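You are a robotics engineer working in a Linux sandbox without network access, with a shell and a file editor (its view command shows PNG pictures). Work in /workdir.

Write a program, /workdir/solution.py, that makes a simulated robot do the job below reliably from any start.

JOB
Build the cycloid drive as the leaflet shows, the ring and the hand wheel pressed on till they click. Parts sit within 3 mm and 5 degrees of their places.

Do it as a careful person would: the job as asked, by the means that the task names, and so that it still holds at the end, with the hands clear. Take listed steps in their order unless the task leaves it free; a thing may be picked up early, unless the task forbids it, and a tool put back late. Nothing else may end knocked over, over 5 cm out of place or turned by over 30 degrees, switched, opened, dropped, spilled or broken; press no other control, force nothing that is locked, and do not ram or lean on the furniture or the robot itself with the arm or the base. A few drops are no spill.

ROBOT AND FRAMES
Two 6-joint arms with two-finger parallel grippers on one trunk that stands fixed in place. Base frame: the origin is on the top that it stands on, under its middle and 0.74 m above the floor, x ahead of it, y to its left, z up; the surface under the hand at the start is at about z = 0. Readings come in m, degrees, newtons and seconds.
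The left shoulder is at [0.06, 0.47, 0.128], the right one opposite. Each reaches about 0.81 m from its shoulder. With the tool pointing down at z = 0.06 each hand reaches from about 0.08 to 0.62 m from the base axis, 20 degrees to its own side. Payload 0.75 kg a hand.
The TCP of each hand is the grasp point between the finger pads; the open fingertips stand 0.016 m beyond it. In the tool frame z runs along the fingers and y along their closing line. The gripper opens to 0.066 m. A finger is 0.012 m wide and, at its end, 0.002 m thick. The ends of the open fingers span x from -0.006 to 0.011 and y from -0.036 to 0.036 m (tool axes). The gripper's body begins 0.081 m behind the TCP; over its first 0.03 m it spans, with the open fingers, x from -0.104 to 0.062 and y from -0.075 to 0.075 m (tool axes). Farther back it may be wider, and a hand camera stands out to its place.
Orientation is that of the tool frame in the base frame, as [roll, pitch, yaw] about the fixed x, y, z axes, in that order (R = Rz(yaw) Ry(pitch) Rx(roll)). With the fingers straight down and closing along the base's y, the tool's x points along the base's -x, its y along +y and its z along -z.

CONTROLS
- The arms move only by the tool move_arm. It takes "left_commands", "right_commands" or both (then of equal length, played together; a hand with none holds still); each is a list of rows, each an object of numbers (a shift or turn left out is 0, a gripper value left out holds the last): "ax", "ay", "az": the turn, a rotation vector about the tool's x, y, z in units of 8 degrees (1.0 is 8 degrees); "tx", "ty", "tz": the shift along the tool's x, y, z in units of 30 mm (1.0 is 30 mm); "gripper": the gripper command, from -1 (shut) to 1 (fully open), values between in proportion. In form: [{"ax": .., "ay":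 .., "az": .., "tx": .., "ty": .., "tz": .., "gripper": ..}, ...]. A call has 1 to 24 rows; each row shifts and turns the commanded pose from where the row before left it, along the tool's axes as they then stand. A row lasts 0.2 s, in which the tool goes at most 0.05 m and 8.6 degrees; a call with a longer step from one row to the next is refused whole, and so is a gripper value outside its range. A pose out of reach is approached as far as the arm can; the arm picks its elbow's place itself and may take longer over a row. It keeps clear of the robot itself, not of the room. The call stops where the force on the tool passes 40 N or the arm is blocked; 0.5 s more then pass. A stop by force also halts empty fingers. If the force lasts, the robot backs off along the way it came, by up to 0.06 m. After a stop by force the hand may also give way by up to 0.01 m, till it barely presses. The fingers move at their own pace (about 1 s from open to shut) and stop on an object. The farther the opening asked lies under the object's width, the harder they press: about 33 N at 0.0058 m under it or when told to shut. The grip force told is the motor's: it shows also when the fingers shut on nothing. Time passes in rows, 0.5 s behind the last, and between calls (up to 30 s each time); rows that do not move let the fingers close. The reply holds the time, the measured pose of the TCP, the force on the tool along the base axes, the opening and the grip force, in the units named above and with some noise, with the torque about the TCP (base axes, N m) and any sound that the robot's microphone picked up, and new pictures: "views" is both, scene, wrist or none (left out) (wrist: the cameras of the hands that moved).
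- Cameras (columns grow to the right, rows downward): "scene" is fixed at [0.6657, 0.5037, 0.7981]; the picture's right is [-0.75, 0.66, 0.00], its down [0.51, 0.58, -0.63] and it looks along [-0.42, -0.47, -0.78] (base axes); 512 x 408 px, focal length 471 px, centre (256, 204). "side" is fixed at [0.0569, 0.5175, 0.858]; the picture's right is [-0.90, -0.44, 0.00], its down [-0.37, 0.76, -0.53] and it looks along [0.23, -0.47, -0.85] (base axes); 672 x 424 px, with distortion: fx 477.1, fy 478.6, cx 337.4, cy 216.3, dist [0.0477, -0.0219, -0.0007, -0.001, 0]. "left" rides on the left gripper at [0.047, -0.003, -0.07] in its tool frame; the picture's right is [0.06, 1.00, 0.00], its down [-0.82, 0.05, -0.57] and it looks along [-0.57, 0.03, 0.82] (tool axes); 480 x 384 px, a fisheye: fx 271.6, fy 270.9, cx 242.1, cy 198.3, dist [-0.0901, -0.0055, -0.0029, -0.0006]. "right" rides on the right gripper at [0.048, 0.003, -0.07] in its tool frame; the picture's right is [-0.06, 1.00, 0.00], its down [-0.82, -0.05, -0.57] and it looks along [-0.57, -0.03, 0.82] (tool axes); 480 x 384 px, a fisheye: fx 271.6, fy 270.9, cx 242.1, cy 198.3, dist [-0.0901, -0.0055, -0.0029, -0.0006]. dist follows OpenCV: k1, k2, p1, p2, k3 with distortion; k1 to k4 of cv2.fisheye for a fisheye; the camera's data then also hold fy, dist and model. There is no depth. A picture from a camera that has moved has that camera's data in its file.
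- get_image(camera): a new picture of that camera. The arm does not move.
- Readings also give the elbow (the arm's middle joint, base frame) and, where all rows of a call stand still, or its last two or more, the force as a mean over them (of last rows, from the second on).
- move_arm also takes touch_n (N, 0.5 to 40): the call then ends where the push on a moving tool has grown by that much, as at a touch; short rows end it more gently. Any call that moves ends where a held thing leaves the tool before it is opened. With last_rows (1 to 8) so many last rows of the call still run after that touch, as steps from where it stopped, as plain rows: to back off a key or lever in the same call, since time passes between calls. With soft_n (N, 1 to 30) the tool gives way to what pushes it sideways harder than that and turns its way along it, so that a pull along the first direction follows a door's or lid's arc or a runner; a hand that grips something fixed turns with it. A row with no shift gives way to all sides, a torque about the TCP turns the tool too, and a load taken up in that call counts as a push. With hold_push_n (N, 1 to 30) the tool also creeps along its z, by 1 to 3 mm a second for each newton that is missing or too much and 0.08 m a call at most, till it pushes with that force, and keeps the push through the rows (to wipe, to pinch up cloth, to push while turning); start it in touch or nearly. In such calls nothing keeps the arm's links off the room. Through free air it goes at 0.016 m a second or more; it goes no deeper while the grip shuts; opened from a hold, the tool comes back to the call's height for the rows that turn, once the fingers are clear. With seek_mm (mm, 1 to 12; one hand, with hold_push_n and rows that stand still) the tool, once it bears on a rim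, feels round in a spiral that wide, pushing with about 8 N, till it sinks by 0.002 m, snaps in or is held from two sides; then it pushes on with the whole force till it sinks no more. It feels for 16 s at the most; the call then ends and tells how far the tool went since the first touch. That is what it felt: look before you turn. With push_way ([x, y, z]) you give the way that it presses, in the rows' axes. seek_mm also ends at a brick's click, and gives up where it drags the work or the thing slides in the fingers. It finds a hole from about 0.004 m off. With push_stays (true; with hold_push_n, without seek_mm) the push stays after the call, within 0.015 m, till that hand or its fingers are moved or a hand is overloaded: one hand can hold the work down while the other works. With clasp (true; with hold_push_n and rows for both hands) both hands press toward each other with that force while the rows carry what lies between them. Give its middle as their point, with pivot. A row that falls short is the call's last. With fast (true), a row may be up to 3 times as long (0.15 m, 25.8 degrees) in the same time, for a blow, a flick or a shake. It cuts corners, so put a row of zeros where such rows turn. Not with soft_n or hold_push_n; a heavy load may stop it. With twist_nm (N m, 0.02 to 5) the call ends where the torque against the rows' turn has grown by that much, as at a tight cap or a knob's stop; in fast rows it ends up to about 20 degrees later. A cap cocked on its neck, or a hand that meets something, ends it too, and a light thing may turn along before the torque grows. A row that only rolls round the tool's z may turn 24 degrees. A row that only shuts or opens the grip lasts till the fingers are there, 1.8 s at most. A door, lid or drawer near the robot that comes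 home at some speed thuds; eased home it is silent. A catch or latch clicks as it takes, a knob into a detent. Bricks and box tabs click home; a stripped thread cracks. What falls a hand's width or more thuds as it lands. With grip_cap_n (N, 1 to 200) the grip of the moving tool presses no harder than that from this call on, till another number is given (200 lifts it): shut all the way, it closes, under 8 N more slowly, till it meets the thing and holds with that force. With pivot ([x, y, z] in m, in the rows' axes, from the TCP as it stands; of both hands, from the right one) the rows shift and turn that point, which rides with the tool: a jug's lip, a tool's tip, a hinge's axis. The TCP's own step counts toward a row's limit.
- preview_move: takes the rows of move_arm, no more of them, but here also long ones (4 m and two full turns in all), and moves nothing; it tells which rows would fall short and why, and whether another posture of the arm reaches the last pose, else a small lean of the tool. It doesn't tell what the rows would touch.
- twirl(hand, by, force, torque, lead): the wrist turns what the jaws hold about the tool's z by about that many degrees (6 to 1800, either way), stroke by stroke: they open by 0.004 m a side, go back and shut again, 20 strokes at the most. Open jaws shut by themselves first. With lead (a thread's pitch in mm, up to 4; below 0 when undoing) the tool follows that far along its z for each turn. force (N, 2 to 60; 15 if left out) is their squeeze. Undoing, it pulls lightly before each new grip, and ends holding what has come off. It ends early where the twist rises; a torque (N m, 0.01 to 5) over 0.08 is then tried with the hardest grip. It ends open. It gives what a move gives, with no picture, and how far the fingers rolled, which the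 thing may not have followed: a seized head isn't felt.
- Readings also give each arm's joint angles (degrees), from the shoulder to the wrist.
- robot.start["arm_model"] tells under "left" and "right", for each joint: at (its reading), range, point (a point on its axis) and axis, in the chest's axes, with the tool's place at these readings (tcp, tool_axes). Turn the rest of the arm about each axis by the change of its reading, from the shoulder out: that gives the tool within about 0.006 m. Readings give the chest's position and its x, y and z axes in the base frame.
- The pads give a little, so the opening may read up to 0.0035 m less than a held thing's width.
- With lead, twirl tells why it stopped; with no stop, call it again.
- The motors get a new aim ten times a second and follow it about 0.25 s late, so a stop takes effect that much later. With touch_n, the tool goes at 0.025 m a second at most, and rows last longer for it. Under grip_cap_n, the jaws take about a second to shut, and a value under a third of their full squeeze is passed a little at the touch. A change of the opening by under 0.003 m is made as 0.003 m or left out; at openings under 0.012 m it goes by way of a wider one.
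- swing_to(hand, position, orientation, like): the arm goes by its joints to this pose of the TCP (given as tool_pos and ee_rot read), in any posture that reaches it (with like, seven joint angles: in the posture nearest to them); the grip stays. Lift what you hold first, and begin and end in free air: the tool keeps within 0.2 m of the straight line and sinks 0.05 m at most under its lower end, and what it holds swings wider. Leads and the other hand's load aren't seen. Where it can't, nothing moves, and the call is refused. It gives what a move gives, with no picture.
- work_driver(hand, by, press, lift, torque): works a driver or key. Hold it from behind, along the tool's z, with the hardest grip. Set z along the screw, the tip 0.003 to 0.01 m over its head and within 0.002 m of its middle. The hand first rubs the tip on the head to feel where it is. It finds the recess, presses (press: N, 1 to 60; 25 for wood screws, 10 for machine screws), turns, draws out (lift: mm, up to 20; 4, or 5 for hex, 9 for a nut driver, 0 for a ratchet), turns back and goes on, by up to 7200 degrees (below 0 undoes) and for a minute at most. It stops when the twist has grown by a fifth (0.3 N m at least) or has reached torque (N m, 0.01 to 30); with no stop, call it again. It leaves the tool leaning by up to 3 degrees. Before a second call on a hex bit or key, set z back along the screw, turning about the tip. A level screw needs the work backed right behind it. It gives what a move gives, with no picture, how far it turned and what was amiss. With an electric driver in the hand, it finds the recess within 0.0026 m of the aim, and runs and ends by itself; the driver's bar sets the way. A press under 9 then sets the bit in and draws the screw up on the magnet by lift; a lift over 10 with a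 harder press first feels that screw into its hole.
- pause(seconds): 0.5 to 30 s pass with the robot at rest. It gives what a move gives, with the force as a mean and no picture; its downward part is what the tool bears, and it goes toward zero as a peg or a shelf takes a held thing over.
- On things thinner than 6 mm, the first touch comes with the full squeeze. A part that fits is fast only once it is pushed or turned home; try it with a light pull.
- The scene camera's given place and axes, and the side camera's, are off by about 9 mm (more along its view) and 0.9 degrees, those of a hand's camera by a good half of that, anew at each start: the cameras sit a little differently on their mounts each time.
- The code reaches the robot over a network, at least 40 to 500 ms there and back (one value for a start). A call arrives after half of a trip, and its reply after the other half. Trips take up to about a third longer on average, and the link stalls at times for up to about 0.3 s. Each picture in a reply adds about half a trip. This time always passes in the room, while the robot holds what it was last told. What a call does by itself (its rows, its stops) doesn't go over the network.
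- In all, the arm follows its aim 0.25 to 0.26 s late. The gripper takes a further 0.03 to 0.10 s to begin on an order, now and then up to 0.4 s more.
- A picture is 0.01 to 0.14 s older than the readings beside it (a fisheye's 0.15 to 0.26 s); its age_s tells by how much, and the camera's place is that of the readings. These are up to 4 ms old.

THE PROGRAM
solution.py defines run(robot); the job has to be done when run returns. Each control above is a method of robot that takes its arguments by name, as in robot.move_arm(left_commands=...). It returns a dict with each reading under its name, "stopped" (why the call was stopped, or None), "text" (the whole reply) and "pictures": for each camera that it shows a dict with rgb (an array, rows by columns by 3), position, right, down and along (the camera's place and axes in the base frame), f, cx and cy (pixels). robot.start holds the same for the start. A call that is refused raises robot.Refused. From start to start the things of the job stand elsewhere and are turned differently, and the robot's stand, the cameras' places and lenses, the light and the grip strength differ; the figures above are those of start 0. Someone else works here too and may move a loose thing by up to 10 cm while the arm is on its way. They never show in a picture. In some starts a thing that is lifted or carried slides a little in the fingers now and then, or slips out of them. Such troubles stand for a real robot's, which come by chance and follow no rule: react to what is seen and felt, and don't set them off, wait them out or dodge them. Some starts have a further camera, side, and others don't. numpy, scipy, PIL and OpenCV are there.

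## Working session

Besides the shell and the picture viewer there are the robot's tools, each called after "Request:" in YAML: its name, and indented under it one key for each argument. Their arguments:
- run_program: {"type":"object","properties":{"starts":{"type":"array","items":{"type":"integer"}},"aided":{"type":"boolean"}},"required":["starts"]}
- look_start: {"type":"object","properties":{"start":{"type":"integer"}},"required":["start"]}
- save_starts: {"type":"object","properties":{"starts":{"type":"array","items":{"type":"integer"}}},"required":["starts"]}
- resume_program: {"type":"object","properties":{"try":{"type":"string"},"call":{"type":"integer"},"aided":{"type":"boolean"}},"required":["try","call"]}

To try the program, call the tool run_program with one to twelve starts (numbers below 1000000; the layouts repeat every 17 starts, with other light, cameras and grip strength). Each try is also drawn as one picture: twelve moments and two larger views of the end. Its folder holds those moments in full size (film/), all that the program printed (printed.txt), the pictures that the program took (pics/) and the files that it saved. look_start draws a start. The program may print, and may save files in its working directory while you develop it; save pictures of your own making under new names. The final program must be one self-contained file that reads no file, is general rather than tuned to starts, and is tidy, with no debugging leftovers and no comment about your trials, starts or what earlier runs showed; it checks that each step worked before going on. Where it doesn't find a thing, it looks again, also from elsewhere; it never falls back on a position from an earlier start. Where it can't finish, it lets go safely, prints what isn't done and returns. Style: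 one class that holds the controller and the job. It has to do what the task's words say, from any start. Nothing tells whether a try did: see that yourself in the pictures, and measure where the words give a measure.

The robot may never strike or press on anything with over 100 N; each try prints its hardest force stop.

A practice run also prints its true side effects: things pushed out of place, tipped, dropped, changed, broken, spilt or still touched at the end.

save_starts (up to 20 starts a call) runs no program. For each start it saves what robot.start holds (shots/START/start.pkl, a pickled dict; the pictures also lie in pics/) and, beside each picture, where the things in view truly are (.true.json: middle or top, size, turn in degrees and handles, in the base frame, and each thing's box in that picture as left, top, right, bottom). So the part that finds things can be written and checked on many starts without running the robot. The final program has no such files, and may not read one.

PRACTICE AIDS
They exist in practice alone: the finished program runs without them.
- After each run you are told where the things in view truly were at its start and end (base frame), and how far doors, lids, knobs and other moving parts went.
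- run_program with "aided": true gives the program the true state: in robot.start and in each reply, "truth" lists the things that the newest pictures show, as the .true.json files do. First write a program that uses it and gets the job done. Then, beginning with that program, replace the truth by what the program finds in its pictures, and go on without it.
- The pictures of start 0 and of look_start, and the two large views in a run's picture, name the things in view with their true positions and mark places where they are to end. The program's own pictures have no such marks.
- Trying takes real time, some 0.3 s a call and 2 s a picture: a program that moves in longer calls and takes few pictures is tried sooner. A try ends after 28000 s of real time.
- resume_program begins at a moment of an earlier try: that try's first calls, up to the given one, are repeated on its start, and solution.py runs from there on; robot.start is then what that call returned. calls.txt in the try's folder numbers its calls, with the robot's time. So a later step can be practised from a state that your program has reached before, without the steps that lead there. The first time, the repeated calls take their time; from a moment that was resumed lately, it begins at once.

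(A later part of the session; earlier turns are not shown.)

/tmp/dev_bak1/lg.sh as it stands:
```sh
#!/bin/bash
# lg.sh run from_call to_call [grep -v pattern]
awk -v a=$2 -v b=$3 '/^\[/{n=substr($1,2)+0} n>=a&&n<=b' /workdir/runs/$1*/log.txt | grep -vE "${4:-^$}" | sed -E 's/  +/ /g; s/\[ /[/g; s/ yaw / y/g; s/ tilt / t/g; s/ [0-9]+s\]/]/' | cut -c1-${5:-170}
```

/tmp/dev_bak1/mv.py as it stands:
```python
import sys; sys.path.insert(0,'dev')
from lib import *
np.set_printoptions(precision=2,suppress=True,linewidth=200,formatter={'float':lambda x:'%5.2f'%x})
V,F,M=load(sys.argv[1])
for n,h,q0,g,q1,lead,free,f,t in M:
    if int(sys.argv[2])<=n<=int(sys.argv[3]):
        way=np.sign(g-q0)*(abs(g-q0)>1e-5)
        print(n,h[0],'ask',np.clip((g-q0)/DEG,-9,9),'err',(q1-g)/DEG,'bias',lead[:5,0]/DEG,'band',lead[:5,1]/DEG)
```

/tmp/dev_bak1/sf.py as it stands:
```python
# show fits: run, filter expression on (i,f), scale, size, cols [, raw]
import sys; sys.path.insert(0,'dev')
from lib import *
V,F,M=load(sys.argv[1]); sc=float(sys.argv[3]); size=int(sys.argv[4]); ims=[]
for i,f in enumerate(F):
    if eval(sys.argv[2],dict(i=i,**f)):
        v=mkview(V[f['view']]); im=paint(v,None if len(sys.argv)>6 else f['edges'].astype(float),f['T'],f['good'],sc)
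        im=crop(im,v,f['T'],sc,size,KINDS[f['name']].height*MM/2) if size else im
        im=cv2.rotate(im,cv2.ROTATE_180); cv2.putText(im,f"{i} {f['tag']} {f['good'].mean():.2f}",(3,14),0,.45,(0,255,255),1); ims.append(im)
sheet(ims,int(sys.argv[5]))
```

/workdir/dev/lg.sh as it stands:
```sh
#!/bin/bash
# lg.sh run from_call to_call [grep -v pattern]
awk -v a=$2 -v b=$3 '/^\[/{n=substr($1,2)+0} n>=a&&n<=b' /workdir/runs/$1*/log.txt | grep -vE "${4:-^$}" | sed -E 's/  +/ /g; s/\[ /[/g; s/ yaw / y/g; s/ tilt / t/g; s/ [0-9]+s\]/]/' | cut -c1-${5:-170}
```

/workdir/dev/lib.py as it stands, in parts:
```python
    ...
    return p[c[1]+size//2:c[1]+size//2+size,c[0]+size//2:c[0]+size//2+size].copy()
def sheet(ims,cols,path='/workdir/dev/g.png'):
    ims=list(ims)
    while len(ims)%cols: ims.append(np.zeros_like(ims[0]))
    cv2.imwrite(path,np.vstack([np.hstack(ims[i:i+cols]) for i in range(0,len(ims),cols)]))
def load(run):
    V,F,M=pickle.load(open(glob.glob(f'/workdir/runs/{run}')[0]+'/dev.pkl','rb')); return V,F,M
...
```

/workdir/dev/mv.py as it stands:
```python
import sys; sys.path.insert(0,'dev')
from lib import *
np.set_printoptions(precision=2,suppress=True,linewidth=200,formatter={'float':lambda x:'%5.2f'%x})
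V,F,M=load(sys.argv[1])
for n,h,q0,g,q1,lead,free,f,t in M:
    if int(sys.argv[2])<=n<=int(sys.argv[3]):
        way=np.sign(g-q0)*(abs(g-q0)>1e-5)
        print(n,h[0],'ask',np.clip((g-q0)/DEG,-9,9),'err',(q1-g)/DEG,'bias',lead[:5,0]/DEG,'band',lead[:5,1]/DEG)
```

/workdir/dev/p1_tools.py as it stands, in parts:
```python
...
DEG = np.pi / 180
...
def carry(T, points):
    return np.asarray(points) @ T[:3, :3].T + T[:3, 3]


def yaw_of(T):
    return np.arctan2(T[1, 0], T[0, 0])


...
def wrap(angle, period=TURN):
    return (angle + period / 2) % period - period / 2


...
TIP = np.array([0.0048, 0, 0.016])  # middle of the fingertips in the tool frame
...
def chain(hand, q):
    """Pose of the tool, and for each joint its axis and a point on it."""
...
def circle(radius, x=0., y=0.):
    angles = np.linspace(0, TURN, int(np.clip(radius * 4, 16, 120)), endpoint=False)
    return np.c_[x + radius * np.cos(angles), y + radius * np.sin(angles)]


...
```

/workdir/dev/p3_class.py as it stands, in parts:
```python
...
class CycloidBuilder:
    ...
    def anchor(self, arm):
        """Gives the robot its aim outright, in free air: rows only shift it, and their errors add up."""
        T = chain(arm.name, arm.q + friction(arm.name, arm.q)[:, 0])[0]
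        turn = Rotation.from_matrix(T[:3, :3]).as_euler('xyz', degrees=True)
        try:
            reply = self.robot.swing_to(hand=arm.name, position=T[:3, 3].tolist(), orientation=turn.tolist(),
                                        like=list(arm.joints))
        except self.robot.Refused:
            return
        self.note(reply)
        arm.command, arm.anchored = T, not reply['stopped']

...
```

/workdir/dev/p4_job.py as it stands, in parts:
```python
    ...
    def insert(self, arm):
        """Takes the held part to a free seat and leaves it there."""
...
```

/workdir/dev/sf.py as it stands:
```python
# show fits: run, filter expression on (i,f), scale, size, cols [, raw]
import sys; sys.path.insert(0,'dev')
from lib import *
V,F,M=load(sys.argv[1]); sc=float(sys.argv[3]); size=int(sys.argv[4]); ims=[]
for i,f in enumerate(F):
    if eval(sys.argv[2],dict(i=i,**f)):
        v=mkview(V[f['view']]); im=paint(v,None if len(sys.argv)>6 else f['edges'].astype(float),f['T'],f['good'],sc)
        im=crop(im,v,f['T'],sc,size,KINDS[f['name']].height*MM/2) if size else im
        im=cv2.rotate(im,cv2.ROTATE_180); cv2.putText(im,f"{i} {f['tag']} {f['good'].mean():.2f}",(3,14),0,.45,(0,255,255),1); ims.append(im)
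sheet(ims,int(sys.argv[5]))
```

```bash
cd /workdir; for s in 3 4 5 7; do echo == $s; grep -E "STOPPED|TEXT|in (survey|calibrate|park|get_ready)" runs/017_start$s/log.txt | cut -c1-250; done; cat > /tmp/q.py <<'E'
import sys; sys.path.insert(0,'dev')
from lib import *
np.set_printoptions(precision=0,suppress=True)
for s in (3,4,5,7,11):
    V,F,M=load(f'017_start{s}'); print(s)
    for m in M:
        if m[1]=='right' and m[0]<44: print(m[0],m[2]/DEG,m[3]/DEG,m[4]/DEG,chain('right',m[4])[0][:3,3]*1e3,m[7])
E
python3 /tmp/q.py
```

```text
== 3
  STOPPED 36 stopped in row 6 (right hand): the arm was blocked (upper arm on something outside); the commanded pose is now the measured one
  TEXT 36 the right upper arm leant on something, up to 34 N
  TEXT 36 hardest press of base, trunk or arm so far: 31 N
  TEXT 36 stops so far: 1
  TEXT 36 stopped in row 6 (right hand): the arm was blocked (upper arm on something outside); the commanded pose is now the measured one
  File "solution.py", line 1112, in get_ready
  File "solution.py", line 1070, in survey
== 4
  STOPPED 39 stopped in row 3 (right hand): the arm was blocked; the commanded pose is now the measured one
  TEXT 39 the right upper arm leant on something, up to 19 N
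  TEXT 39 stops so far: 1
  TEXT 39 stopped in row 3 (right hand): the arm was blocked; the commanded pose is now the measured one
  File "solution.py", line 1112, in get_ready
  File "solution.py", line 1070, in survey
== 5
  TEXT 33 the right upper arm leant on something, up to 22 N
  TEXT 34 the right upper arm leant on something, up to 21 N
  TEXT 35 the right upper arm leant on something, up to 11 N
  STOPPED 36 stopped in row 2 (right hand): the arm was blocked (upper arm on something outside); the commanded pose is now the measured one
  TEXT 36 the right upper arm leant on something, up to 40 N
  TEXT 36 hardest press of base, trunk or arm so far: 37 N
  TEXT 36 stops so far: 1
  TEXT 36 stopped in row 2 (right hand): the arm was blocked (upper arm on something outside); the commanded pose is now the measured one
  File "solution.py", line 1112, in get_ready
  File "solution.py", line 1070, in survey
== 7
  STOPPED 33 stopped in row 8 (right hand): the arm was blocked (upper arm on something outside); the commanded pose is now the measured one
  TEXT 33 the right upper arm leant on something, up to 34 N
  TEXT 33 stops so far: 1
  TEXT 33 stopped in row 8 (right hand): the arm was blocked (upper arm on something outside); the commanded pose is now the measured one
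  File "solution.py", line 1112, in get_ready
  File "solution.py", line 1070, in survey
3
5 [53. 24. 59. -0. 97. 53.] [  0. -23. 114.   0.  88.   0.] [ -0. -23. 114.   0.  88.  -0.] [ 299. -470.  221.] [1.0, 0.4, 0.5]
27 [ -0. -23. 114.   0.  88.  -0.] [55.  5. 80.  0. 85. -0.] [55.  5. 80.  0. 85. -0.] [ 302. -127.  250.] [-0.6, -0.9, -2.0]
30 [55.  5. 80.  0. 85. -0.] [80.  5. 80. -0. 85. -0.] [80.  5. 80. -0. 85.  0.] [133. -56. 250.] [-0.6, -0.2, -1.1]
33 [80.  5. 80. -0. 85.  0.] [110. -33. 116.   0.  87.   0.] [110. -33. 116.   0.  87.  -0.] [ -15. -263.  250.] [-1.7, 1.4, 0.5]
36 [110. -33. 116.   0.  87.  -0.] [ 75. -33. 116.  -0.  87.  -0.] [ 92. -33. 117.  -0.  87.  -0.] [  53. -252.  248.] [0.1, 0.6, 0.0]
4
5 [53. 20. 65.  0. 95. 52.] [  0. -23. 114.   0.  88.   0.] [ -0. -23. 114.   0.  88.  -0.] [ 300. -471.  220.] [0.8, 0.7, -0.5]
27 [ -0. -23. 114.   0.  88.  -0.] [55.  5. 80.  0. 85. -0.] [55.  6. 79.  0. 85. -0.] [ 302. -125.  250.] [0.3, 0.8, -0.6]
30 [55.  6. 79.  0. 85. -0.] [80.  5. 80. -0. 85. -0.] [80.  5. 80. -0. 85.  0.] [133. -56. 250.] [0.5, 0.2, -1.1]
33 [80.  5. 80. -0. 85.  0.] [110. -33. 116.   0.  87.   0.] [110. -33. 116.   0.  87.  -0.] [ -15. -264.  250.] [-0.2, -0.1, 0.2]
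36 [110. -33. 116.   0.  87.  -0.] [ 75. -33. 116.  -0.  87.  -0.] [ 75. -33. 116.  -0.  87.   0.] [ 117. -258.  249.] [0.6, 0.7, 0.1]
39 [ 75. -33. 116.  -0.  87.   0.] [ 40. -43. 122.  -0.  91.   0.] [ 71. -33. 117.  -0.  88.   0.] [ 132. -269.  247.] [0.4, -0.4, 0.1]
5
5 [ 54.  30.  50.  -0. 101.  54.] [  0. -23. 114.   0.  88.   0.] [ -0. -23. 114.   0.  88.   0.] [ 300. -470.  221.] [0.2, 0.0, -0.2]
27 [ -0. -23. 114.   0.  88.  -0.] [55.  5. 80.  0. 85. -0.] [55.  5. 80. -0. 85.  0.] [ 300. -125.  250.] [0.8, 1.0, -0.1]
30 [55.  5. 80. -0. 85.  0.] [80.  5. 80. -0. 85. -0.] [80.  5. 80.  0. 85. -0.] [133. -56. 250.] [-0.2, -0.2, -1.1]
33 [80.  5. 80.  0. 85. -0.] [110. -33. 116.   0.  87.   0.] [110. -33. 116.  -0.  87.   0.] [ -15. -264.  249.] [-1.0, 0.8, 0.6]
36 [110. -33. 116.  -0.  87.   0.] [ 75. -33. 116.  -0.  87.  -0.] [109. -33. 116.   0.  87.   0.] [ -11. -262.  248.] [-0.2, -0.7, 0.1]
7
5 [52. 18. 68.  0. 94. 52.] [  0. -23. 114.   0.  88.   0.] [ -0. -23. 114.  -0.  88.  -0.] [ 300. -471.  221.] [0.0, 0.5, -0.6]
27 [ -0. -23. 114.  -0.  88.  -0.] [55.  5. 80.  0. 85. -0.] [55.  5. 80.  0. 85.  0.] [ 300. -126.  249.] [0.4, 0.5, -0.6]
30 [55.  5. 80.  0. 85.  0.] [80.  5. 80. -0. 85. -0.] [80.  5. 80. -0. 85. -0.] [134. -57. 249.] [-0.4, 0.2, -0.4]
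33 [80.  5. 80. -0. 85. -0.] [110. -33. 116.   0.  87.   0.] [103. -23. 108.   0.  86.  -0.] [  -3. -210.  256.] [-0.6, -1.1, -2.1]
11
5 [60. 12. 77.  0. 92. 60.] [  0. -23. 114.   0.  88.   0.] [  0. -23. 114.  -0.  88.   0.] [ 300. -470.  220.] [0.2, 0.8, -0.8]
27 [ -0. -23. 114.   0.  89.  -0.] [55.  5. 80.  0. 85. -0.] [55.  5. 80. -0. 85.  0.] [ 299. -126.  250.] [-0.7, -0.8, -0.5]
30 [55.  5. 80. -0. 85.  0.] [80.  5. 80. -0. 85. -0.] [80.  5. 80. -0. 85. -0.] [133. -56. 250.] [0.2, 2.1, 0.9]
33 [80.  5. 80. -0. 85. -0.] [110. -33. 116.   0.  87.   0.] [110. -33. 116.   0.  87.   0.] [ -15. -264.  249.] [-0.4, 0.6, -0.3]
36 [110. -33. 116.   0.  87.   0.] [ 75. -33. 116.  -0.  87.  -0.] [ 75. -33. 116.  -0.  87.  -0.] [ 117. -257.  249.] [-0.6, 0.1, 0.0]
39 [ 75. -33. 116.  -0.  87.  -0.] [ 40. -43. 122.  -0.  91.   0.] [ 40. -43. 122.  -0.  91.   0.] [ 190. -361.  248.] [0.8, -0.2, 1.0]
42 [ 40. -43. 122.  -0.  91.   0.] [ 20. -18. 105.   0.  83.  -0.] [ 20. -18. 105.   0.  83.  -0.] [ 342. -367.  249.] [0.0, 0.4, -0.9]
```

View /workdir/runs/017_start3/film.png

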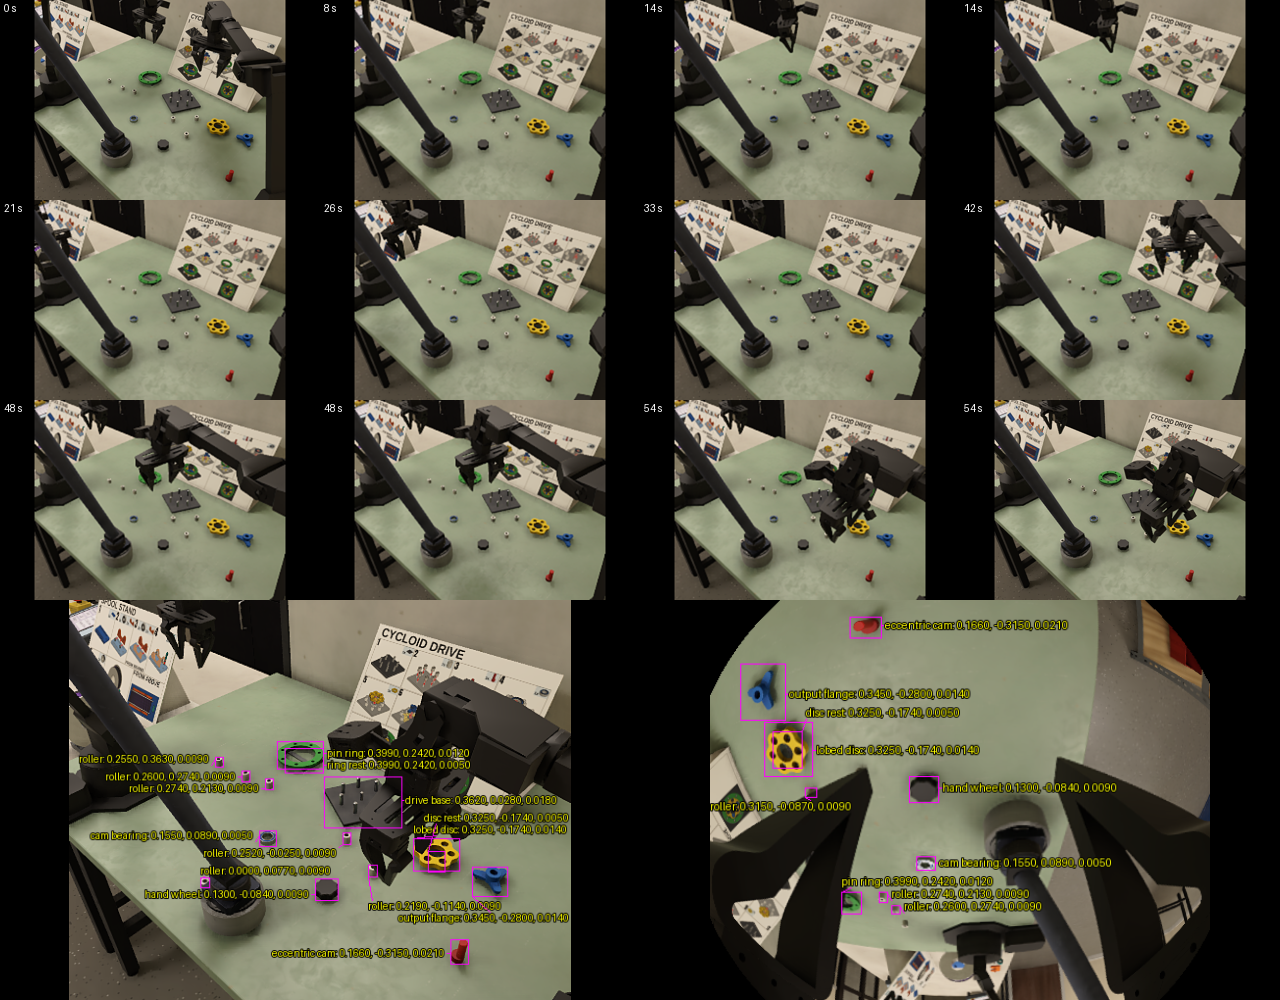

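```bash
cd /workdir; python3 - <<'E'
import json,glob,cv2,numpy as np
ims=[]
for s in range(17):
    for cam in ('scene','side'):
        for f in glob.glob(f'shots/{s}/pics/*_{cam}.json'):
            j=json.load(open(f)); T=np.array([j['right'],j['down'],j['along']]); P=T@(np.array([0.06,-0.62,0.3])-j['position']); im=cv2.imread(f[:-4]+'png')
            uv=P[:2]/P[2]*j['f']+[j['cx'],j['cy']]; ok=P[2]>0 and 0<uv[0]<im.shape[1] and 0<uv[1]<im.shape[0]
            print(s,cam,np.round(j['position'],2),ok,uv.round())
            if ok: cv2.circle(im,tuple(uv.astype(int)),5,(0,0,255),1); cv2.putText(im,f'{s} {cam}',(5,20),0,.6,(0,255,255),2); ims.append(cv2.resize(im,(512,400)))
ims=ims[:9]
while len(ims)%3: ims.append(ims[0]*0)
cv2.imwrite('dev/g.png',np.vstack([np.hstack(ims[i:i+3]) for i in range(0,len(ims),3)]))
E
```

```text
0 scene [0.67 0.5  0.8 ] False [139. -57.]
0 side [0.06 0.52 0.86] False [570. -55.]
1 scene [-0.33  0.39  0.84] False [514.  -4.]
1 side [-0.22 -0.19  1.35] True [633. 424.]
2 scene [-0.37  0.56  0.62] False [522.  80.]
2 side [-0.1  -0.08  1.07] False [765. 378.]
3 scene [-0.31 -0.48  0.65] False [780. 461.]
3 side [-0.09  0.01  0.99] False [859. 306.]
4 scene [-0.31  0.4   0.79] False [563.  51.]
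4 side [0.82 0.21 0.72] True [109.   1.]
5 scene [-0.16  0.44  0.85] False [487. -44.]
5 side [-0.09 -0.2   0.96] False [757. 620.]
6 scene [0.41 0.69 0.63] False [285. -42.]
6 side [ 0.05 -0.13  1.07] False [637. 590.]
7 scene [0.32 0.84 0.47] False [320.  -3.]
7 side [ 0.05 -0.04  1.03] True [661. 299.]
8 scene [-0.19  0.48  0.82] False [492. -23.]
8 side [-0.05 -0.14  0.97] False [705. 580.]
9 scene [0.83 0.3  0.68] False [141.  -2.]
9 side [-0.06 -0.07  1.  ] False [748. 266.]
10 scene [-0.05  0.49  0.84] False [436. -85.]
10 side [-0.29 -0.49  1.12] False [601. 499.]
11 scene [-0.04  0.16  0.97] False [551.  47.]
11 side [0.52 0.19 1.3 ] False [139.  -4.]
12 scene [-0.17  0.58  0.76] True [383.  15.]
12 side [-0.32  0.86  1.49] True [495.  51.]
13 scene [-0.19  0.54  0.71] False [415. -23.]
13 side [0.11 0.11 1.  ] False [ 506. -117.]
14 scene [-0.35  0.56  0.69] True [496.  32.]
14 side [-0.02 -0.19  1.07] False [656. 675.]
15 scene [-0.41  0.65  0.4 ] False [538.  71.]
15 side [-0.09  0.2   1.04] True [563. 101.]
16 scene [-0.36  0.62  0.55] False [581.  58.]
16 side [ 0.04 -0.07  1.1 ] False [694. 348.]
```

View /workdir/dev/g.png

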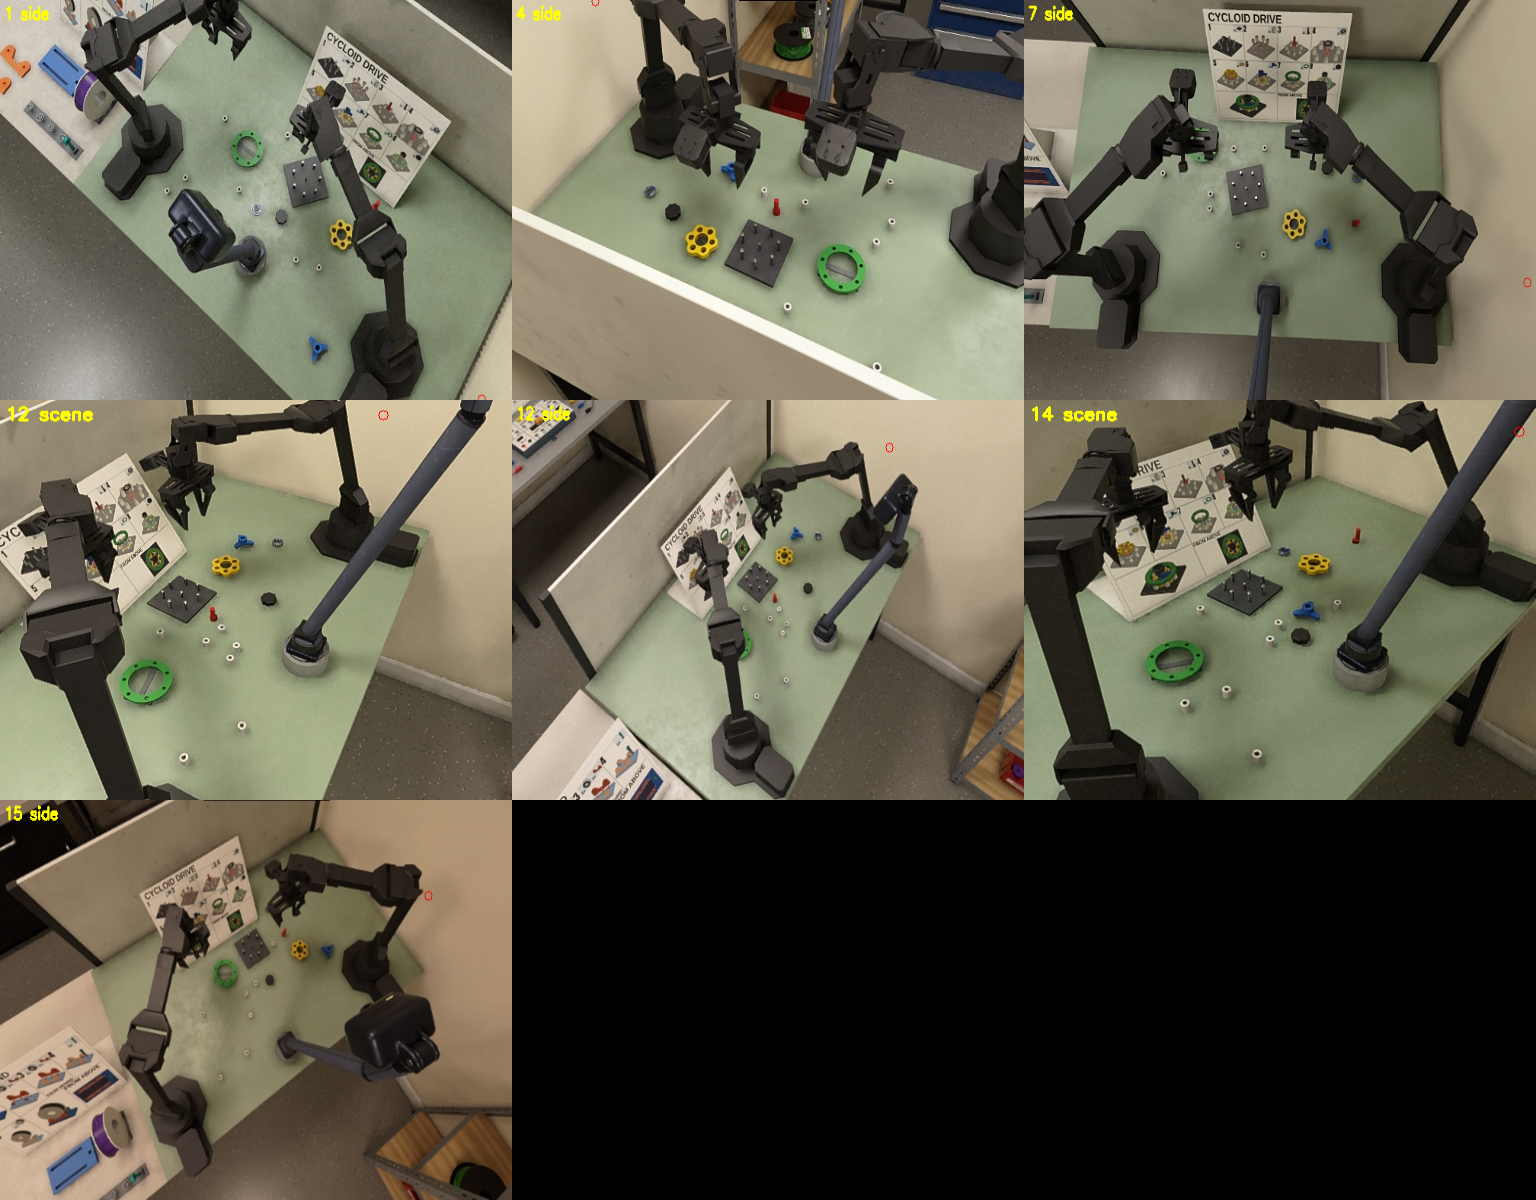

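```bash
cd /workdir; for s in 2 11; do echo == $s; n=$(grep -m1 "PICK disc" runs/017_start$s/log.txt | sed -E 's/^\[([0-9]+).*/\1/'); dev/lg.sh 017_start$s $n $((n+32)) '^ +(File|self|raise|~|if)' 175 | head -34; done; echo == 9;  n=$(grep -m1 "PICK cam" runs/017_start9/log.txt | sed -E 's/^\[([0-9]+).*/\1/'); dev/lg.sh 017_start9 $n $((n+22)) | head -20
```

```text
== 2
[386] fit#118 acc base v96 0.75/233 d [0.12 0.01 0.23 0. -0.03 -0.01] [381.2 -10.1 0.2] y-36.6 t0.0 TRUE [378. -10. 0.] y-36.0 t0
[386] fit#119 insp bearing v96 0.85/82 d [0.32 0.46 -1.73 -0.05 -0.03 0. ] [384.1 -11.7 8.5] y23.4 t0.1 TRUE [382. -11. 10.] y93.0 t0
[386] INSPECT bearing [0.3 0.5 -1.7] y0.0 t0.1
[386] fit#120 insp cam v96 0.54/65 d [-0.02 0.3 0.17 -0.24 -0.08 -3.08] [381.3 -9.9 10.4] y-39.7 t0.3 TRUE [382. -11. 10.] y-32.0 t0
[386] INSPECT cam None
[386] DONE bearing False TRUE [382. -11. 10.] y93.0 t0 cam TRUE [382. -11. 10.] y-32.0 t0 base TRUE [378. -10. 0.] y-36.0 t0
[386] CHECKPOINT
[386] PICK disc right cost 0.9 [361.2 -166.6 9. ] y0.8 t0.0 lean 7 to [384. -12. 10.]
[390] fit#121 acc disc v97 0.89/510 d [-0.29 -2.09 8.76 -0.04 -0.06 0.81] [360.4 -167.1 8.8] y0.8 t0.1 TRUE [359. -167. 9.] y-59.0 t0
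[391] settle True 1 [0.53 1.06 0.72] [0.26 -0.07 0.01]
[392] fit#122 acc disc v98 0.21/498 d [-0.79 -0.36 1.48 -0.05 0.07 0.07] [359.8 -167.4 1.5] y0.9 t0.1 TRUE [359. -167. 9.] y-59.0 t0
[392] picked False 0.066
[392] PICK disc right cost 0.9 [360.6 -167. 8.3] y0.8 t0.1 lean 7 to [384. -12. 10.]
[395] fit#123 acc disc v99 0.91/507 d [0.25 0.29 -0.72 -0.08 0.05 0.83] [360.4 -167.2 8.3] y0.8 t0.1 TRUE [359. -167. 9.] y-59.0 t0
[396] settle True 1 [0.81 1.28 -0.09] [0.17 -0.13 0.09]
[397] fit#124 acc disc v100 0.91/491 d [-0.05 0.15 0.14 -0.01 0.07 0.02] [360.2 -167.1 9.1] y0.8 t0.1 TRUE [359. -167. 9.] y-59.0 t0
[401] settle True 3 [-0.33 -0.15 -0.1 ] [-0.31 0.21 0.16]
[405] settle False 4 [1.32 1.54 5.09] [0.27 -0.58 0.07]
[406] fit#125 acc disc v101 0.92/448 d [0.57 0.56 -0.11 -0.08 0.05 -0.1 ] [360.8 -166.6 8.9] y0.7 t0.1 TRUE [359. -166. 9.] y-59.0 t0
[407] TROUBLE ~~~~~~~~~~~~^^^^^^
 ok=super().pick(plan); s.say('picked',ok,plan.arm.gap); return ok
<run_path>.Trouble: the disc is not held as it should be

== 11
[421] fit#125 acc base v100 0.87/245 d [0.07 0.05 0.77 0.15 -0.05 -0.01] [332.9 -86.2 0.8] y-78.6 t0.2 TRUE [329. -84. 0.] y-78.0 t0
[421] fit#126 insp bearing v100 0.95/82 d [0.16 0.68 -2.03 -0.06 -0.16 -0. ] [334. -89. 8.7] y-18.7 t0.3 TRUE [331. -87. 10.] y-35.0 t0
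[421] INSPECT bearing [0.2 0.7 -2. ] y0.0 t0.2
[421] fit#127 insp cam v100 0.66/64 d [-0.26 0.35 0.13 -0.12 0.09 -2.89] [333.2 -85.9 10.9] y-81.5 t0.0 TRUE [331. -87. 10.] y-74.0 t0
[421] INSPECT cam [-0.3 0.4 0.1] y-2.9 t0.1
[421] DONE bearing False TRUE [331. -87. 10.] y-35.0 t0 cam TRUE [331. -87. 10.] y-74.0 t0 base TRUE [329. -84. 0.] y-78.0 t0
[421] CHECKPOINT
[421] PICK disc right cost 0.4 [259.8 -244.7 0. ] y-8.2 t0.0 lean 0 to [334. -90. 11.]
[424] fit#128 acc disc v101 0.92/523 d [-1.21 0.1 -0.37 -0.2 -0.08 -2.39] [260.4 -245.5 8.6] y-8.4 t0.2 TRUE [259. -244. 9.] y-68.0 t0
[425] settle True 1 [0.05 -0.21 -0.66] [-0.3 -0.17 0.07]
[426] fit#129 acc disc v102 0.90/502 d [-0.2 0.11 -0.22 -0.09 -0.01 0.02] [260.2 -245.3 8.8] y-8.4 t0.1 TRUE [259. -244. 9.] y-68.0 t0
[427] settle True 0 [0.22 -0.35 2.36] [-0.4 -0.23 0.04]
[431] settle False 4 [1.77 1.99 4.43] [0.25 -0.7 0.01]
[432] fit#130 acc disc v103 0.91/461 d [0.98 1.71 -0.26 -0.31 -0.01 0.03] [261.6 -243.8 8.7] y-8.3 t0.3 TRUE [260. -242. 9.] y-68.0 t0
[433] TROUBLE ~~~~~~~~~~~~^^^^^^
 ok=super().pick(plan); s.say('picked',ok,plan.arm.gap); return ok
<run_path>.Trouble: the disc is not held as it should be

== 9
[353] fit#98 acc base v84 0.81/189 d [-0.05 -0.01 0.48 0.02 -0.1 0.1 ] [200.2 -43.5 0.5] y-81.4 t0.1 TRUE [198. -41. 0.] y-81.0 t0
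[353] fit#99 insp roller v84 0.77/39 d [0.45 -0.28 0.59 0.1 0.18 -0. ] [170.1 -76.4 11.1] y48.6 t0.2 TRUE [168. -74. 10.] y-172.0 t0
[353] INSPECT roller [0.5 -0.3 0.6] y0.0 t0.2
[353] DONE roller False TRUE [168. -74. 10.] y-172.0 t0 cam TRUE [203. -292. 0.] y123.0 t0 base TRUE [198. -41. 0.] y-81.0 t0
[353] CHECKPOINT
[353] PICK cam right cost 0.0 [204.2 -297.1 0. ] y133.4 t0.0 lean 0 to [200. -44. 10.]
[356] fit#100 acc cam v85 0.62/91 d [-0.97 0.13 0.31 -0.24 0.21 -13.93] [198.3 -295.6 0.3] y5.0 t0.3 TRUE [203. -292. 0.] y123.0 t0
[356] picked False 0.0655
[356] PICK cam right cost 0.0 [198.3 -295.6 0.3] y5.0 t0.3 lean 0 to [200. -44. 10.]
[359] fit#101 acc cam v86 0.77/91 d [1.99 1.48 -0.75 -0.22 0.26 -46.69] [203.3 -297.9 -0.7] y123.8 t0.3 TRUE [203. -292. 0.] y123.0 t0
[359] picked False 0.0655
[359] PICK cam right cost 0.0 [203.3 -297.9 -0.7] y123.8 t0.3 lean 0 to [200. -44. 10.]
[365] fit#102 acc cam v88 0.88/91 d [1.38 3.06 -0.57 -0.23 0.04 -49.3 ] [203.9 -297.2 -0.6] y121.2 t0.2 TRUE [203. -292. 0.] y123.0 t0
[365] picked False 0.0655
[365] PICK cam right cost 0.0 [203.9 -297.2 -0.5] y121.2 t0.2 lean 0 to [200. -44. 10.]
[371] fit#103 acc cam v90 0.86/91 d [-1.15 0.24 -0.22 -0.02 -0.16 14.24] [203.5 -297.4 -0.2] y109.0 t0.2 TRUE [203. -292. 0.] y123.0 t0
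[371] picked False 0.0655
[371] PICK cam right cost 0.0 [203.6 -297.4 -0.2] y109.0 t0.1 lean 0 to [200. -44. 10.]
```

```bash
cd /workdir; python3 dev/sf.py 017_start9 "100<=i<=107" 4 300 4; cp dev/g.png /tmp/g1.png; python3 dev/sf.py 017_start2 "i in (124,125)" 2 600 2; cp dev/g.png /tmp/g2.png; python3 -c "
import cv2,numpy as np
cv2.imwrite('/workdir/dev/g.png',np.vstack([cv2.imread('/tmp/g1.png'),cv2.imread('/tmp/g2.png')]))"; dev/lg.sh 017_start9 371 400 'picked|PICK' | head; python3 dev/mv.py 017_start2 396 407
```

```text
[371] fit#103 acc cam v90 0.86/91 d [-1.15 0.24 -0.22 -0.02 -0.16 14.24] [203.5 -297.4 -0.2] y109.0 t0.2 TRUE [203. -292. 0.] y123.0 t0
[377] fit#104 acc cam v92 0.87/91 d [0.07 2.42 -0.27 -0.24 0.04 -39.6 ] [203.7 -297.4 -0.3] y112.0 t0.2 TRUE [203. -292. 0.] y123.0 t0
[383] fit#105 acc cam v94 0.86/91 d [-0.91 2.42 -0.43 -0.09 -0.07 -17.3 ] [203.7 -297.2 -0.4] y115.3 t0.1 TRUE [203. -292. 0.] y123.0 t0
[389] fit#106 acc cam v96 0.83/89 d [-1.02 2.2 -0.49 -0.11 -0.22 -16.23] [204.1 -297. -0.5] y116.4 t0.2 TRUE [203. -292. 0.] y123.0 t0
[395] fit#107 acc cam v98 0.89/90 d [0. 2.66 -0.41 -0.18 0.01 -35.09] [204.1 -297.2 -0.4] y116.5 t0.2 TRUE [203. -292. 0.] y123.0 t0
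396 r ask [ 0.00  2.88  2.57 -0.06 -4.89  0.11] err [ 0.01  0.12 -0.20  0.05 -0.13 -0.09] bias [ 0.03 -1.29 -0.44 -0.02  0.01] band [ 0.20  1.28  0.31  0.11  0.18]
399 r ask [ 0.00  0.07  0.48 -0.03 -0.41  0.10] err [-0.02  0.20 -0.23  0.02 -0.00  0.11] bias [ 0.03 -1.32 -0.43 -0.02  0.01] band [ 0.20  1.26  0.33  0.11  0.17]
400 r ask [ 0.00  0.00  0.00  0.02  0.28 -0.15] err [ 0.00 -0.01 -0.01 -0.02 -0.26  0.15] bias [ 0.03 -1.37 -0.39 -0.02  0.01] band [ 0.20  1.21  0.37  0.11  0.17]
401 r ask [ 0.00  0.00  0.00  0.02  0.28 -0.15] err [ 0.04  0.01 -0.04 -0.05  0.15 -0.10] bias [ 0.03 -1.37 -0.39 -0.02  0.04] band [ 0.20  1.21  0.37  0.11  0.20]
402 r ask [ 0.00  0.53  0.84 -0.06 -1.74  0.24] err [ 0.04 -0.51 -0.24 -0.04  0.27 -0.01] bias [ 0.03 -1.37 -0.39 -0.02  0.03] band [ 0.20  1.21  0.37  0.11  0.19]
403 r ask [ 0.00  0.51  0.24 -0.05 -0.26  0.10] err [ 0.03 -0.53 -0.20 -0.03  0.13 -0.04] bias [ 0.03 -1.29 -0.36 -0.02  0.01] band [ 0.20  1.29  0.39  0.11  0.20]
404 r ask [ 0.00  0.53  0.20 -0.04 -0.13  0.10] err [-0.01 -0.53 -0.22  0.04  0.15 -0.11] bias [ 0.03 -1.20 -0.34 -0.02  0.00] band [ 0.20  1.38  0.42  0.11  0.21]
405 r ask [ 0.00  0.53  0.22 -0.02 -0.16  0.09] err [ 0.01 -0.50 -0.29  0.02  0.20 -0.08] bias [ 0.03 -1.13 -0.32 -0.02 -0.01] band [ 0.20  1.45  0.44  0.11  0.22]
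```

View /workdir/dev/g.png

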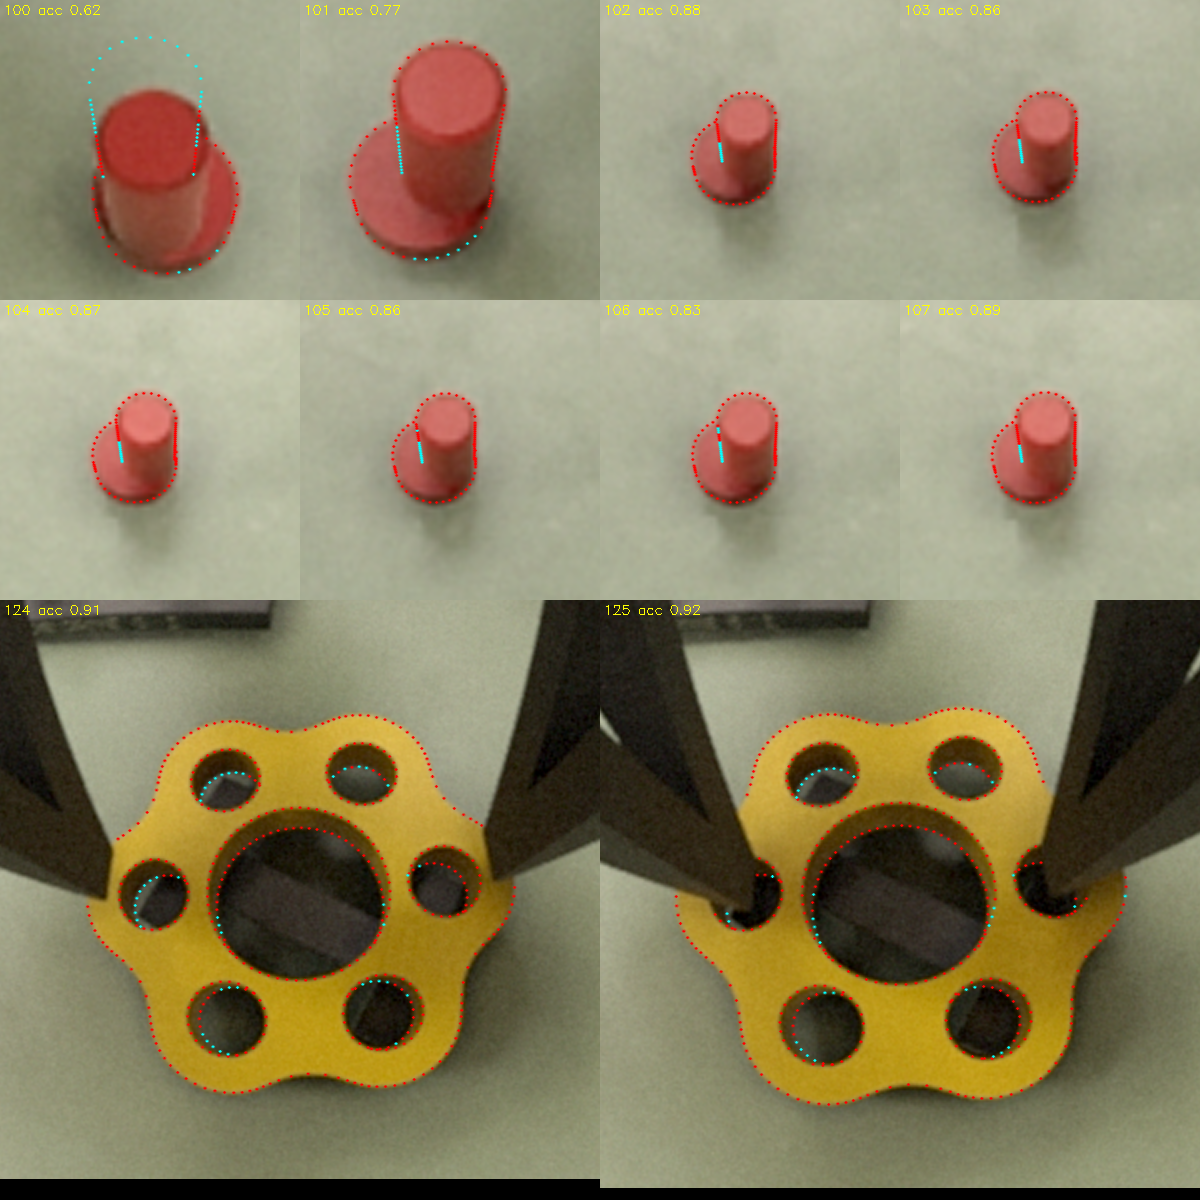

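```bash
cd /workdir; cat > /tmp/q.py <<'E'
import sys; sys.path.insert(0,'dev')
from lib import *
np.set_printoptions(precision=2,suppress=True)
for run in ('010_start1','011_start1','017_start15','017_start11','017_start2'):
    V,F,M=load(run); print(run)
    for i,f in enumerate(F):
        if f['name']=='disc':
            v=V[f['view']]; H=v['mount']@f['T']; top=carry(H,[0,0,0.0055])
            if top[2]<0.03 and f['tag']!='insp': print(i,f['tag'],v['call'],'gap %.1f'%(v['gap']*1e3),'off',(top-TIP)*1e3,'yaw %.1f'%(wrap(yaw_of(H),60*DEG)/DEG),'tilt',(H[:2,2]/DEG).round(1),'%.2f'%f['good'].mean())
E
python3 /tmp/q.py; dev/lg.sh 017_start2 407 483 '^ +(File|self|raise|~|if|ok)|^$' 150 | head -50
```

```text
010_start1
150 acc 483 gap 65.7 off [ 0.48  0.19 11.55] yaw 0.0 tilt [-0.3 -0.2] 0.91
151 acc 489 gap 49.8 off [-0.58  0.35 -0.6 ] yaw -0.2 tilt [-0.5 -0. ] 0.91
152 held 491 gap 44.1 off [-0.67 -0.07 -0.56] yaw -0.5 tilt [-0.9 -0.2] 0.91
153 held 493 gap 43.8 off [-0.65 -0.03 -0.43] yaw -0.6 tilt [-0.7 -0.3] 0.84
154 held 495 gap 43.8 off [-0.55  0.08 -0.58] yaw -0.5 tilt [-1.2 -0. ] 0.91
156 held 498 gap 43.8 off [-0.56  0.06 -0.62] yaw -0.5 tilt [-1.4 -0. ] 0.94
158 held 506 gap 43.8 off [-0.53  0.04 -0.65] yaw -0.5 tilt [-1.6 -0.1] 0.92
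160 held 518 gap 43.8 off [-0.5   0.04 -0.51] yaw -0.5 tilt [-1.5 -0. ] 0.90
162 held 522 gap 43.8 off [-0.51  0.03 -0.57] yaw -0.5 tilt [-1.7 -0.1] 0.94
164 held 526 gap 43.8 off [-0.51  0.03 -0.56] yaw -0.5 tilt [-1.8 -0.1] 0.92
166 held 530 gap 43.8 off [-0.5   0.03 -0.59] yaw -0.5 tilt [-1.8 -0.1] 0.91
168 held 533 gap 43.8 off [-0.5   0.03 -0.56] yaw -0.5 tilt [-1.8 -0.1] 0.90
170 held 541 gap 43.8 off [-0.49  0.03 -0.62] yaw -0.5 tilt [-1.8 -0.1] 0.79
011_start1
017_start15
122 acc 419 gap 65.9 off [ 0.71  1.02 11.84] yaw 0.0 tilt [-0.3 -0.4] 0.91
123 acc 426 gap 49.9 off [-1.24  0.72  0.11] yaw 0.1 tilt [ 0.  -0.2] 0.93
124 held 428 gap 43.7 off [-0.54  0.04  0.16] yaw -0.4 tilt [-0.1 -0.2] 0.92
125 held 432 gap 43.6 off [-0.52  0.07  0.13] yaw -0.5 tilt [-0.3 -0.1] 0.94
127 held 437 gap 43.6 off [-0.51  0.07  0.07] yaw -0.4 tilt [-0.3 -0.3] 0.91
129 held 443 gap 43.5 off [-0.29  0.04 -0.01] yaw -0.5 tilt [-3.6 -0.1] 0.90
017_start11
129 acc 426 gap 66.0 off [-0.18  0.48 10.76] yaw 0.0 tilt [ 0.2 -0.4] 0.90
130 acc 432 gap 50.1 off [0.85 0.11 4.71] yaw -0.0 tilt [-0.8 -0.3] 0.91
132 acc 481 gap 66.0 off [-0.34  0.3  11.57] yaw 0.1 tilt [ 0.4 -0.2] 0.49
134 acc 486 gap 66.0 off [-0.04  0.4  11.66] yaw -0.1 tilt [-0.1  0.1] 0.95
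135 acc 490 gap 50.1 off [-0.39  0.13  0.77] yaw 0.2 tilt [ 0.1 -0. ] 0.94
136 held 492 gap 43.5 off [-0.38 -0.01  0.73] yaw 0.6 tilt [-0.3 -0.1] 0.94
137 held 496 gap 43.5 off [-0.32 -0.06  0.7 ] yaw 0.6 tilt [-0.2 -0. ] 0.94
139 held 498 gap 43.5 off [-0.35 -0.05  0.68] yaw 0.6 tilt [-0.3 -0. ] 0.93
141 held 503 gap 43.5 off [-0.42 -0.01  0.68] yaw 0.6 tilt [ 0.7 -0.4] 0.93
143 held 509 gap 43.5 off [-0.42 -0.01  0.7 ] yaw 0.6 tilt [ 0.6 -0.4] 0.94
145 held 518 gap 43.5 off [-0.42  0.01  0.68] yaw 0.6 tilt [ 0.7 -0.4] 0.94
147 held 525 gap 43.5 off [-0.42  0.02  0.68] yaw 0.6 tilt [ 0.7 -0.4] 0.93
149 held 530 gap 43.5 off [-0.45  0.02  0.68] yaw 0.6 tilt [ 1.1 -0.5] 0.93
151 held 540 gap 43.5 off [-0.45  0.02  0.68] yaw 0.6 tilt [ 1.  -0.5] 0.93
153 held 543 gap 43.5 off [-0.44  0.02  0.63] yaw 0.6 tilt [ 0.9 -0.6] 0.90
017_start2
124 acc 397 gap 66.0 off [ 0.21  0.24 11.16] yaw 0.2 tilt [ 6.9 -0.1] 0.91
125 acc 406 gap 49.9 off [0.82 0.21 5.48] yaw 0.3 tilt [ 6.3 -0.3] 0.92
133 acc 471 gap 66.0 off [-1.1   0.33 11.64] yaw -0.4 tilt [ 7.  -0.2] 0.95
134 acc 479 gap 50.2 off [0.24 1.16 5.41] yaw -0.1 tilt [ 6.9 -0.6] 0.93
[407] TROUBLE ~~~~~~~~~~~~^^^^^^
<run_path>.Trouble: the disc is not held as it should be
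[450] left off [0.05 0.63 -0.47 -0.35 -0.41 2.81] sag [-0.96 0.57 0.4 -1.03 1.73 2.41] mount [-1.71 -3.12 -5.19 0.65 0.57 -0.2 ] lead [0. 0.04 0.01 -0
[450] right off [-0.8 0.08 -0.34 1.52 0.18 -0.12] sag [0.04 0.6 -1.15 2.28 2.48 2.01] mount [-4.95 0.91 6.41 0.27 0.04 -0.07] lead [0.04 0.15 0.02 -0.
[450] leaflet [491.1 -42. 0. ] y-2.7 t0.0 base [381.4 -10.2 0. ] y-36.6 t0.0
[450] loose disc(379,-172,0) flange(254,-305,0) ring(342,171,0) wheel(428,-386,0)
[450] CHECKPOINT
[450] PICK disc right cost 1.0 [378.8 -172.3 0. ] y-7.7 t0.0 lean 7 to [384. -12. 10.]
[454] fit#126 acc disc v114 0.91/507 d [1.71 0.04 8.72 0.09 -0.15 -2.19] [377.6 -172.9 8.7] y-8.2 t0.2 TRUE [375. -172. 9.] y-68.0 t0
[455] settle True 1 [-0.23 0.58 -1.12] [0.17 0.19 0.07]
[456] fit#127 acc disc v115 0.24/493 d [0.02 -0.04 0.06 -0.01 -0.1 0.05] [377.5 -173. 0.1] y-8.1 t0.1 TRUE [375. -172. 9.] y-68.0 t0
[456] picked False 0.066
[456] PICK disc right cost 0.9 [377.5 -173. 8.1] y-8.2 t0.1 lean 7 to [384. -12. 10.]
[459] fit#128 acc disc v116 0.89/512 d [0.21 -1.51 8.21 -0.08 -0. -2.15] [377.4 -173. 8.2] y-8.1 t0.1 TRUE [375. -172. 9.] y-68.0 t0
[460] settle True 1 [-0.09 0.54 -0.31] [0.16 -0.07 -0.01]
[461] fit#129 acc disc v117 0.28/498 d [0.17 -0.27 0.2 -0.1 -0.08 -0.02] [377.5 -173.2 0.2] y-8.2 t0.1 TRUE [375. -172. 9.] y-68.0 t0
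[461] picked False 0.066
[461] PICK disc right cost 0.9 [377.4 -173. 8.2] y-8.1 t0.0 lean 7 to [384. -12. 10.]
[464] fit#130 acc disc v118 0.90/510 d [0.4 -1.36 8.49 -0.01 -0.07 -2.07] [377.4 -172.8 8.5] y-8.1 t0.1 TRUE [375. -172. 9.] y-68.0 t0
[465] settle True 1 [0.5 0.51 -0.7 ] [-0.06 -0.09 0.02]
[466] fit#131 acc disc v119 0.29/498 d [0.22 -0.63 0.28 -0.07 -0.09 0. ] [377.5 -173.4 0.3] y-8.1 t0.1 TRUE [375. -172. 9.] y-68.0 t0
[466] picked False 0.066
[466] PICK disc right cost 0.9 [377.4 -172.8 8.4] y-8.1 t0.1 lean 7 to [384. -12. 10.]
[469] fit#132 acc disc v120 0.90/511 d [0.24 0.36 -0.74 0.04 -0.04 -2.13] [377.2 -172.9 8.3] y-8.1 t0.1 TRUE [375. -172. 9.] y-68.0 t0
[470] settle True 1 [0.26 0.4 0.54] [0.04 -0.17 -0.21]
[471] fit#133 acc disc v121 0.95/490 d [0.12 0.01 0.12 0.01 -0. -0.04] [377.4 -172.9 9.1] y-8.2 t0.0 TRUE [375. -172. 9.] y-68.0 t0
[474] settle True 2 [-0.32 0.14 0.8 ] [-0.27 0.07 0.08]
[478] settle False 4 [1.31 1.53 4.86] [0.38 -0.53 0.05]
[479] fit#134 acc disc v122 0.93/444 d [0.62 0.4 -0.14 0.1 -0.04 -0.05] [378. -172.5 8.9] y-8.2 t0.1 TRUE [376. -172. 9.] y-68.0 t0
[480] TROUBLE ~~~~~~~~~~~~^^^^^^
<run_path>.Trouble: the disc is not held as it should be
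Traceback (most recent call last):
<run_path>.Trouble: the disc could not be put in
```

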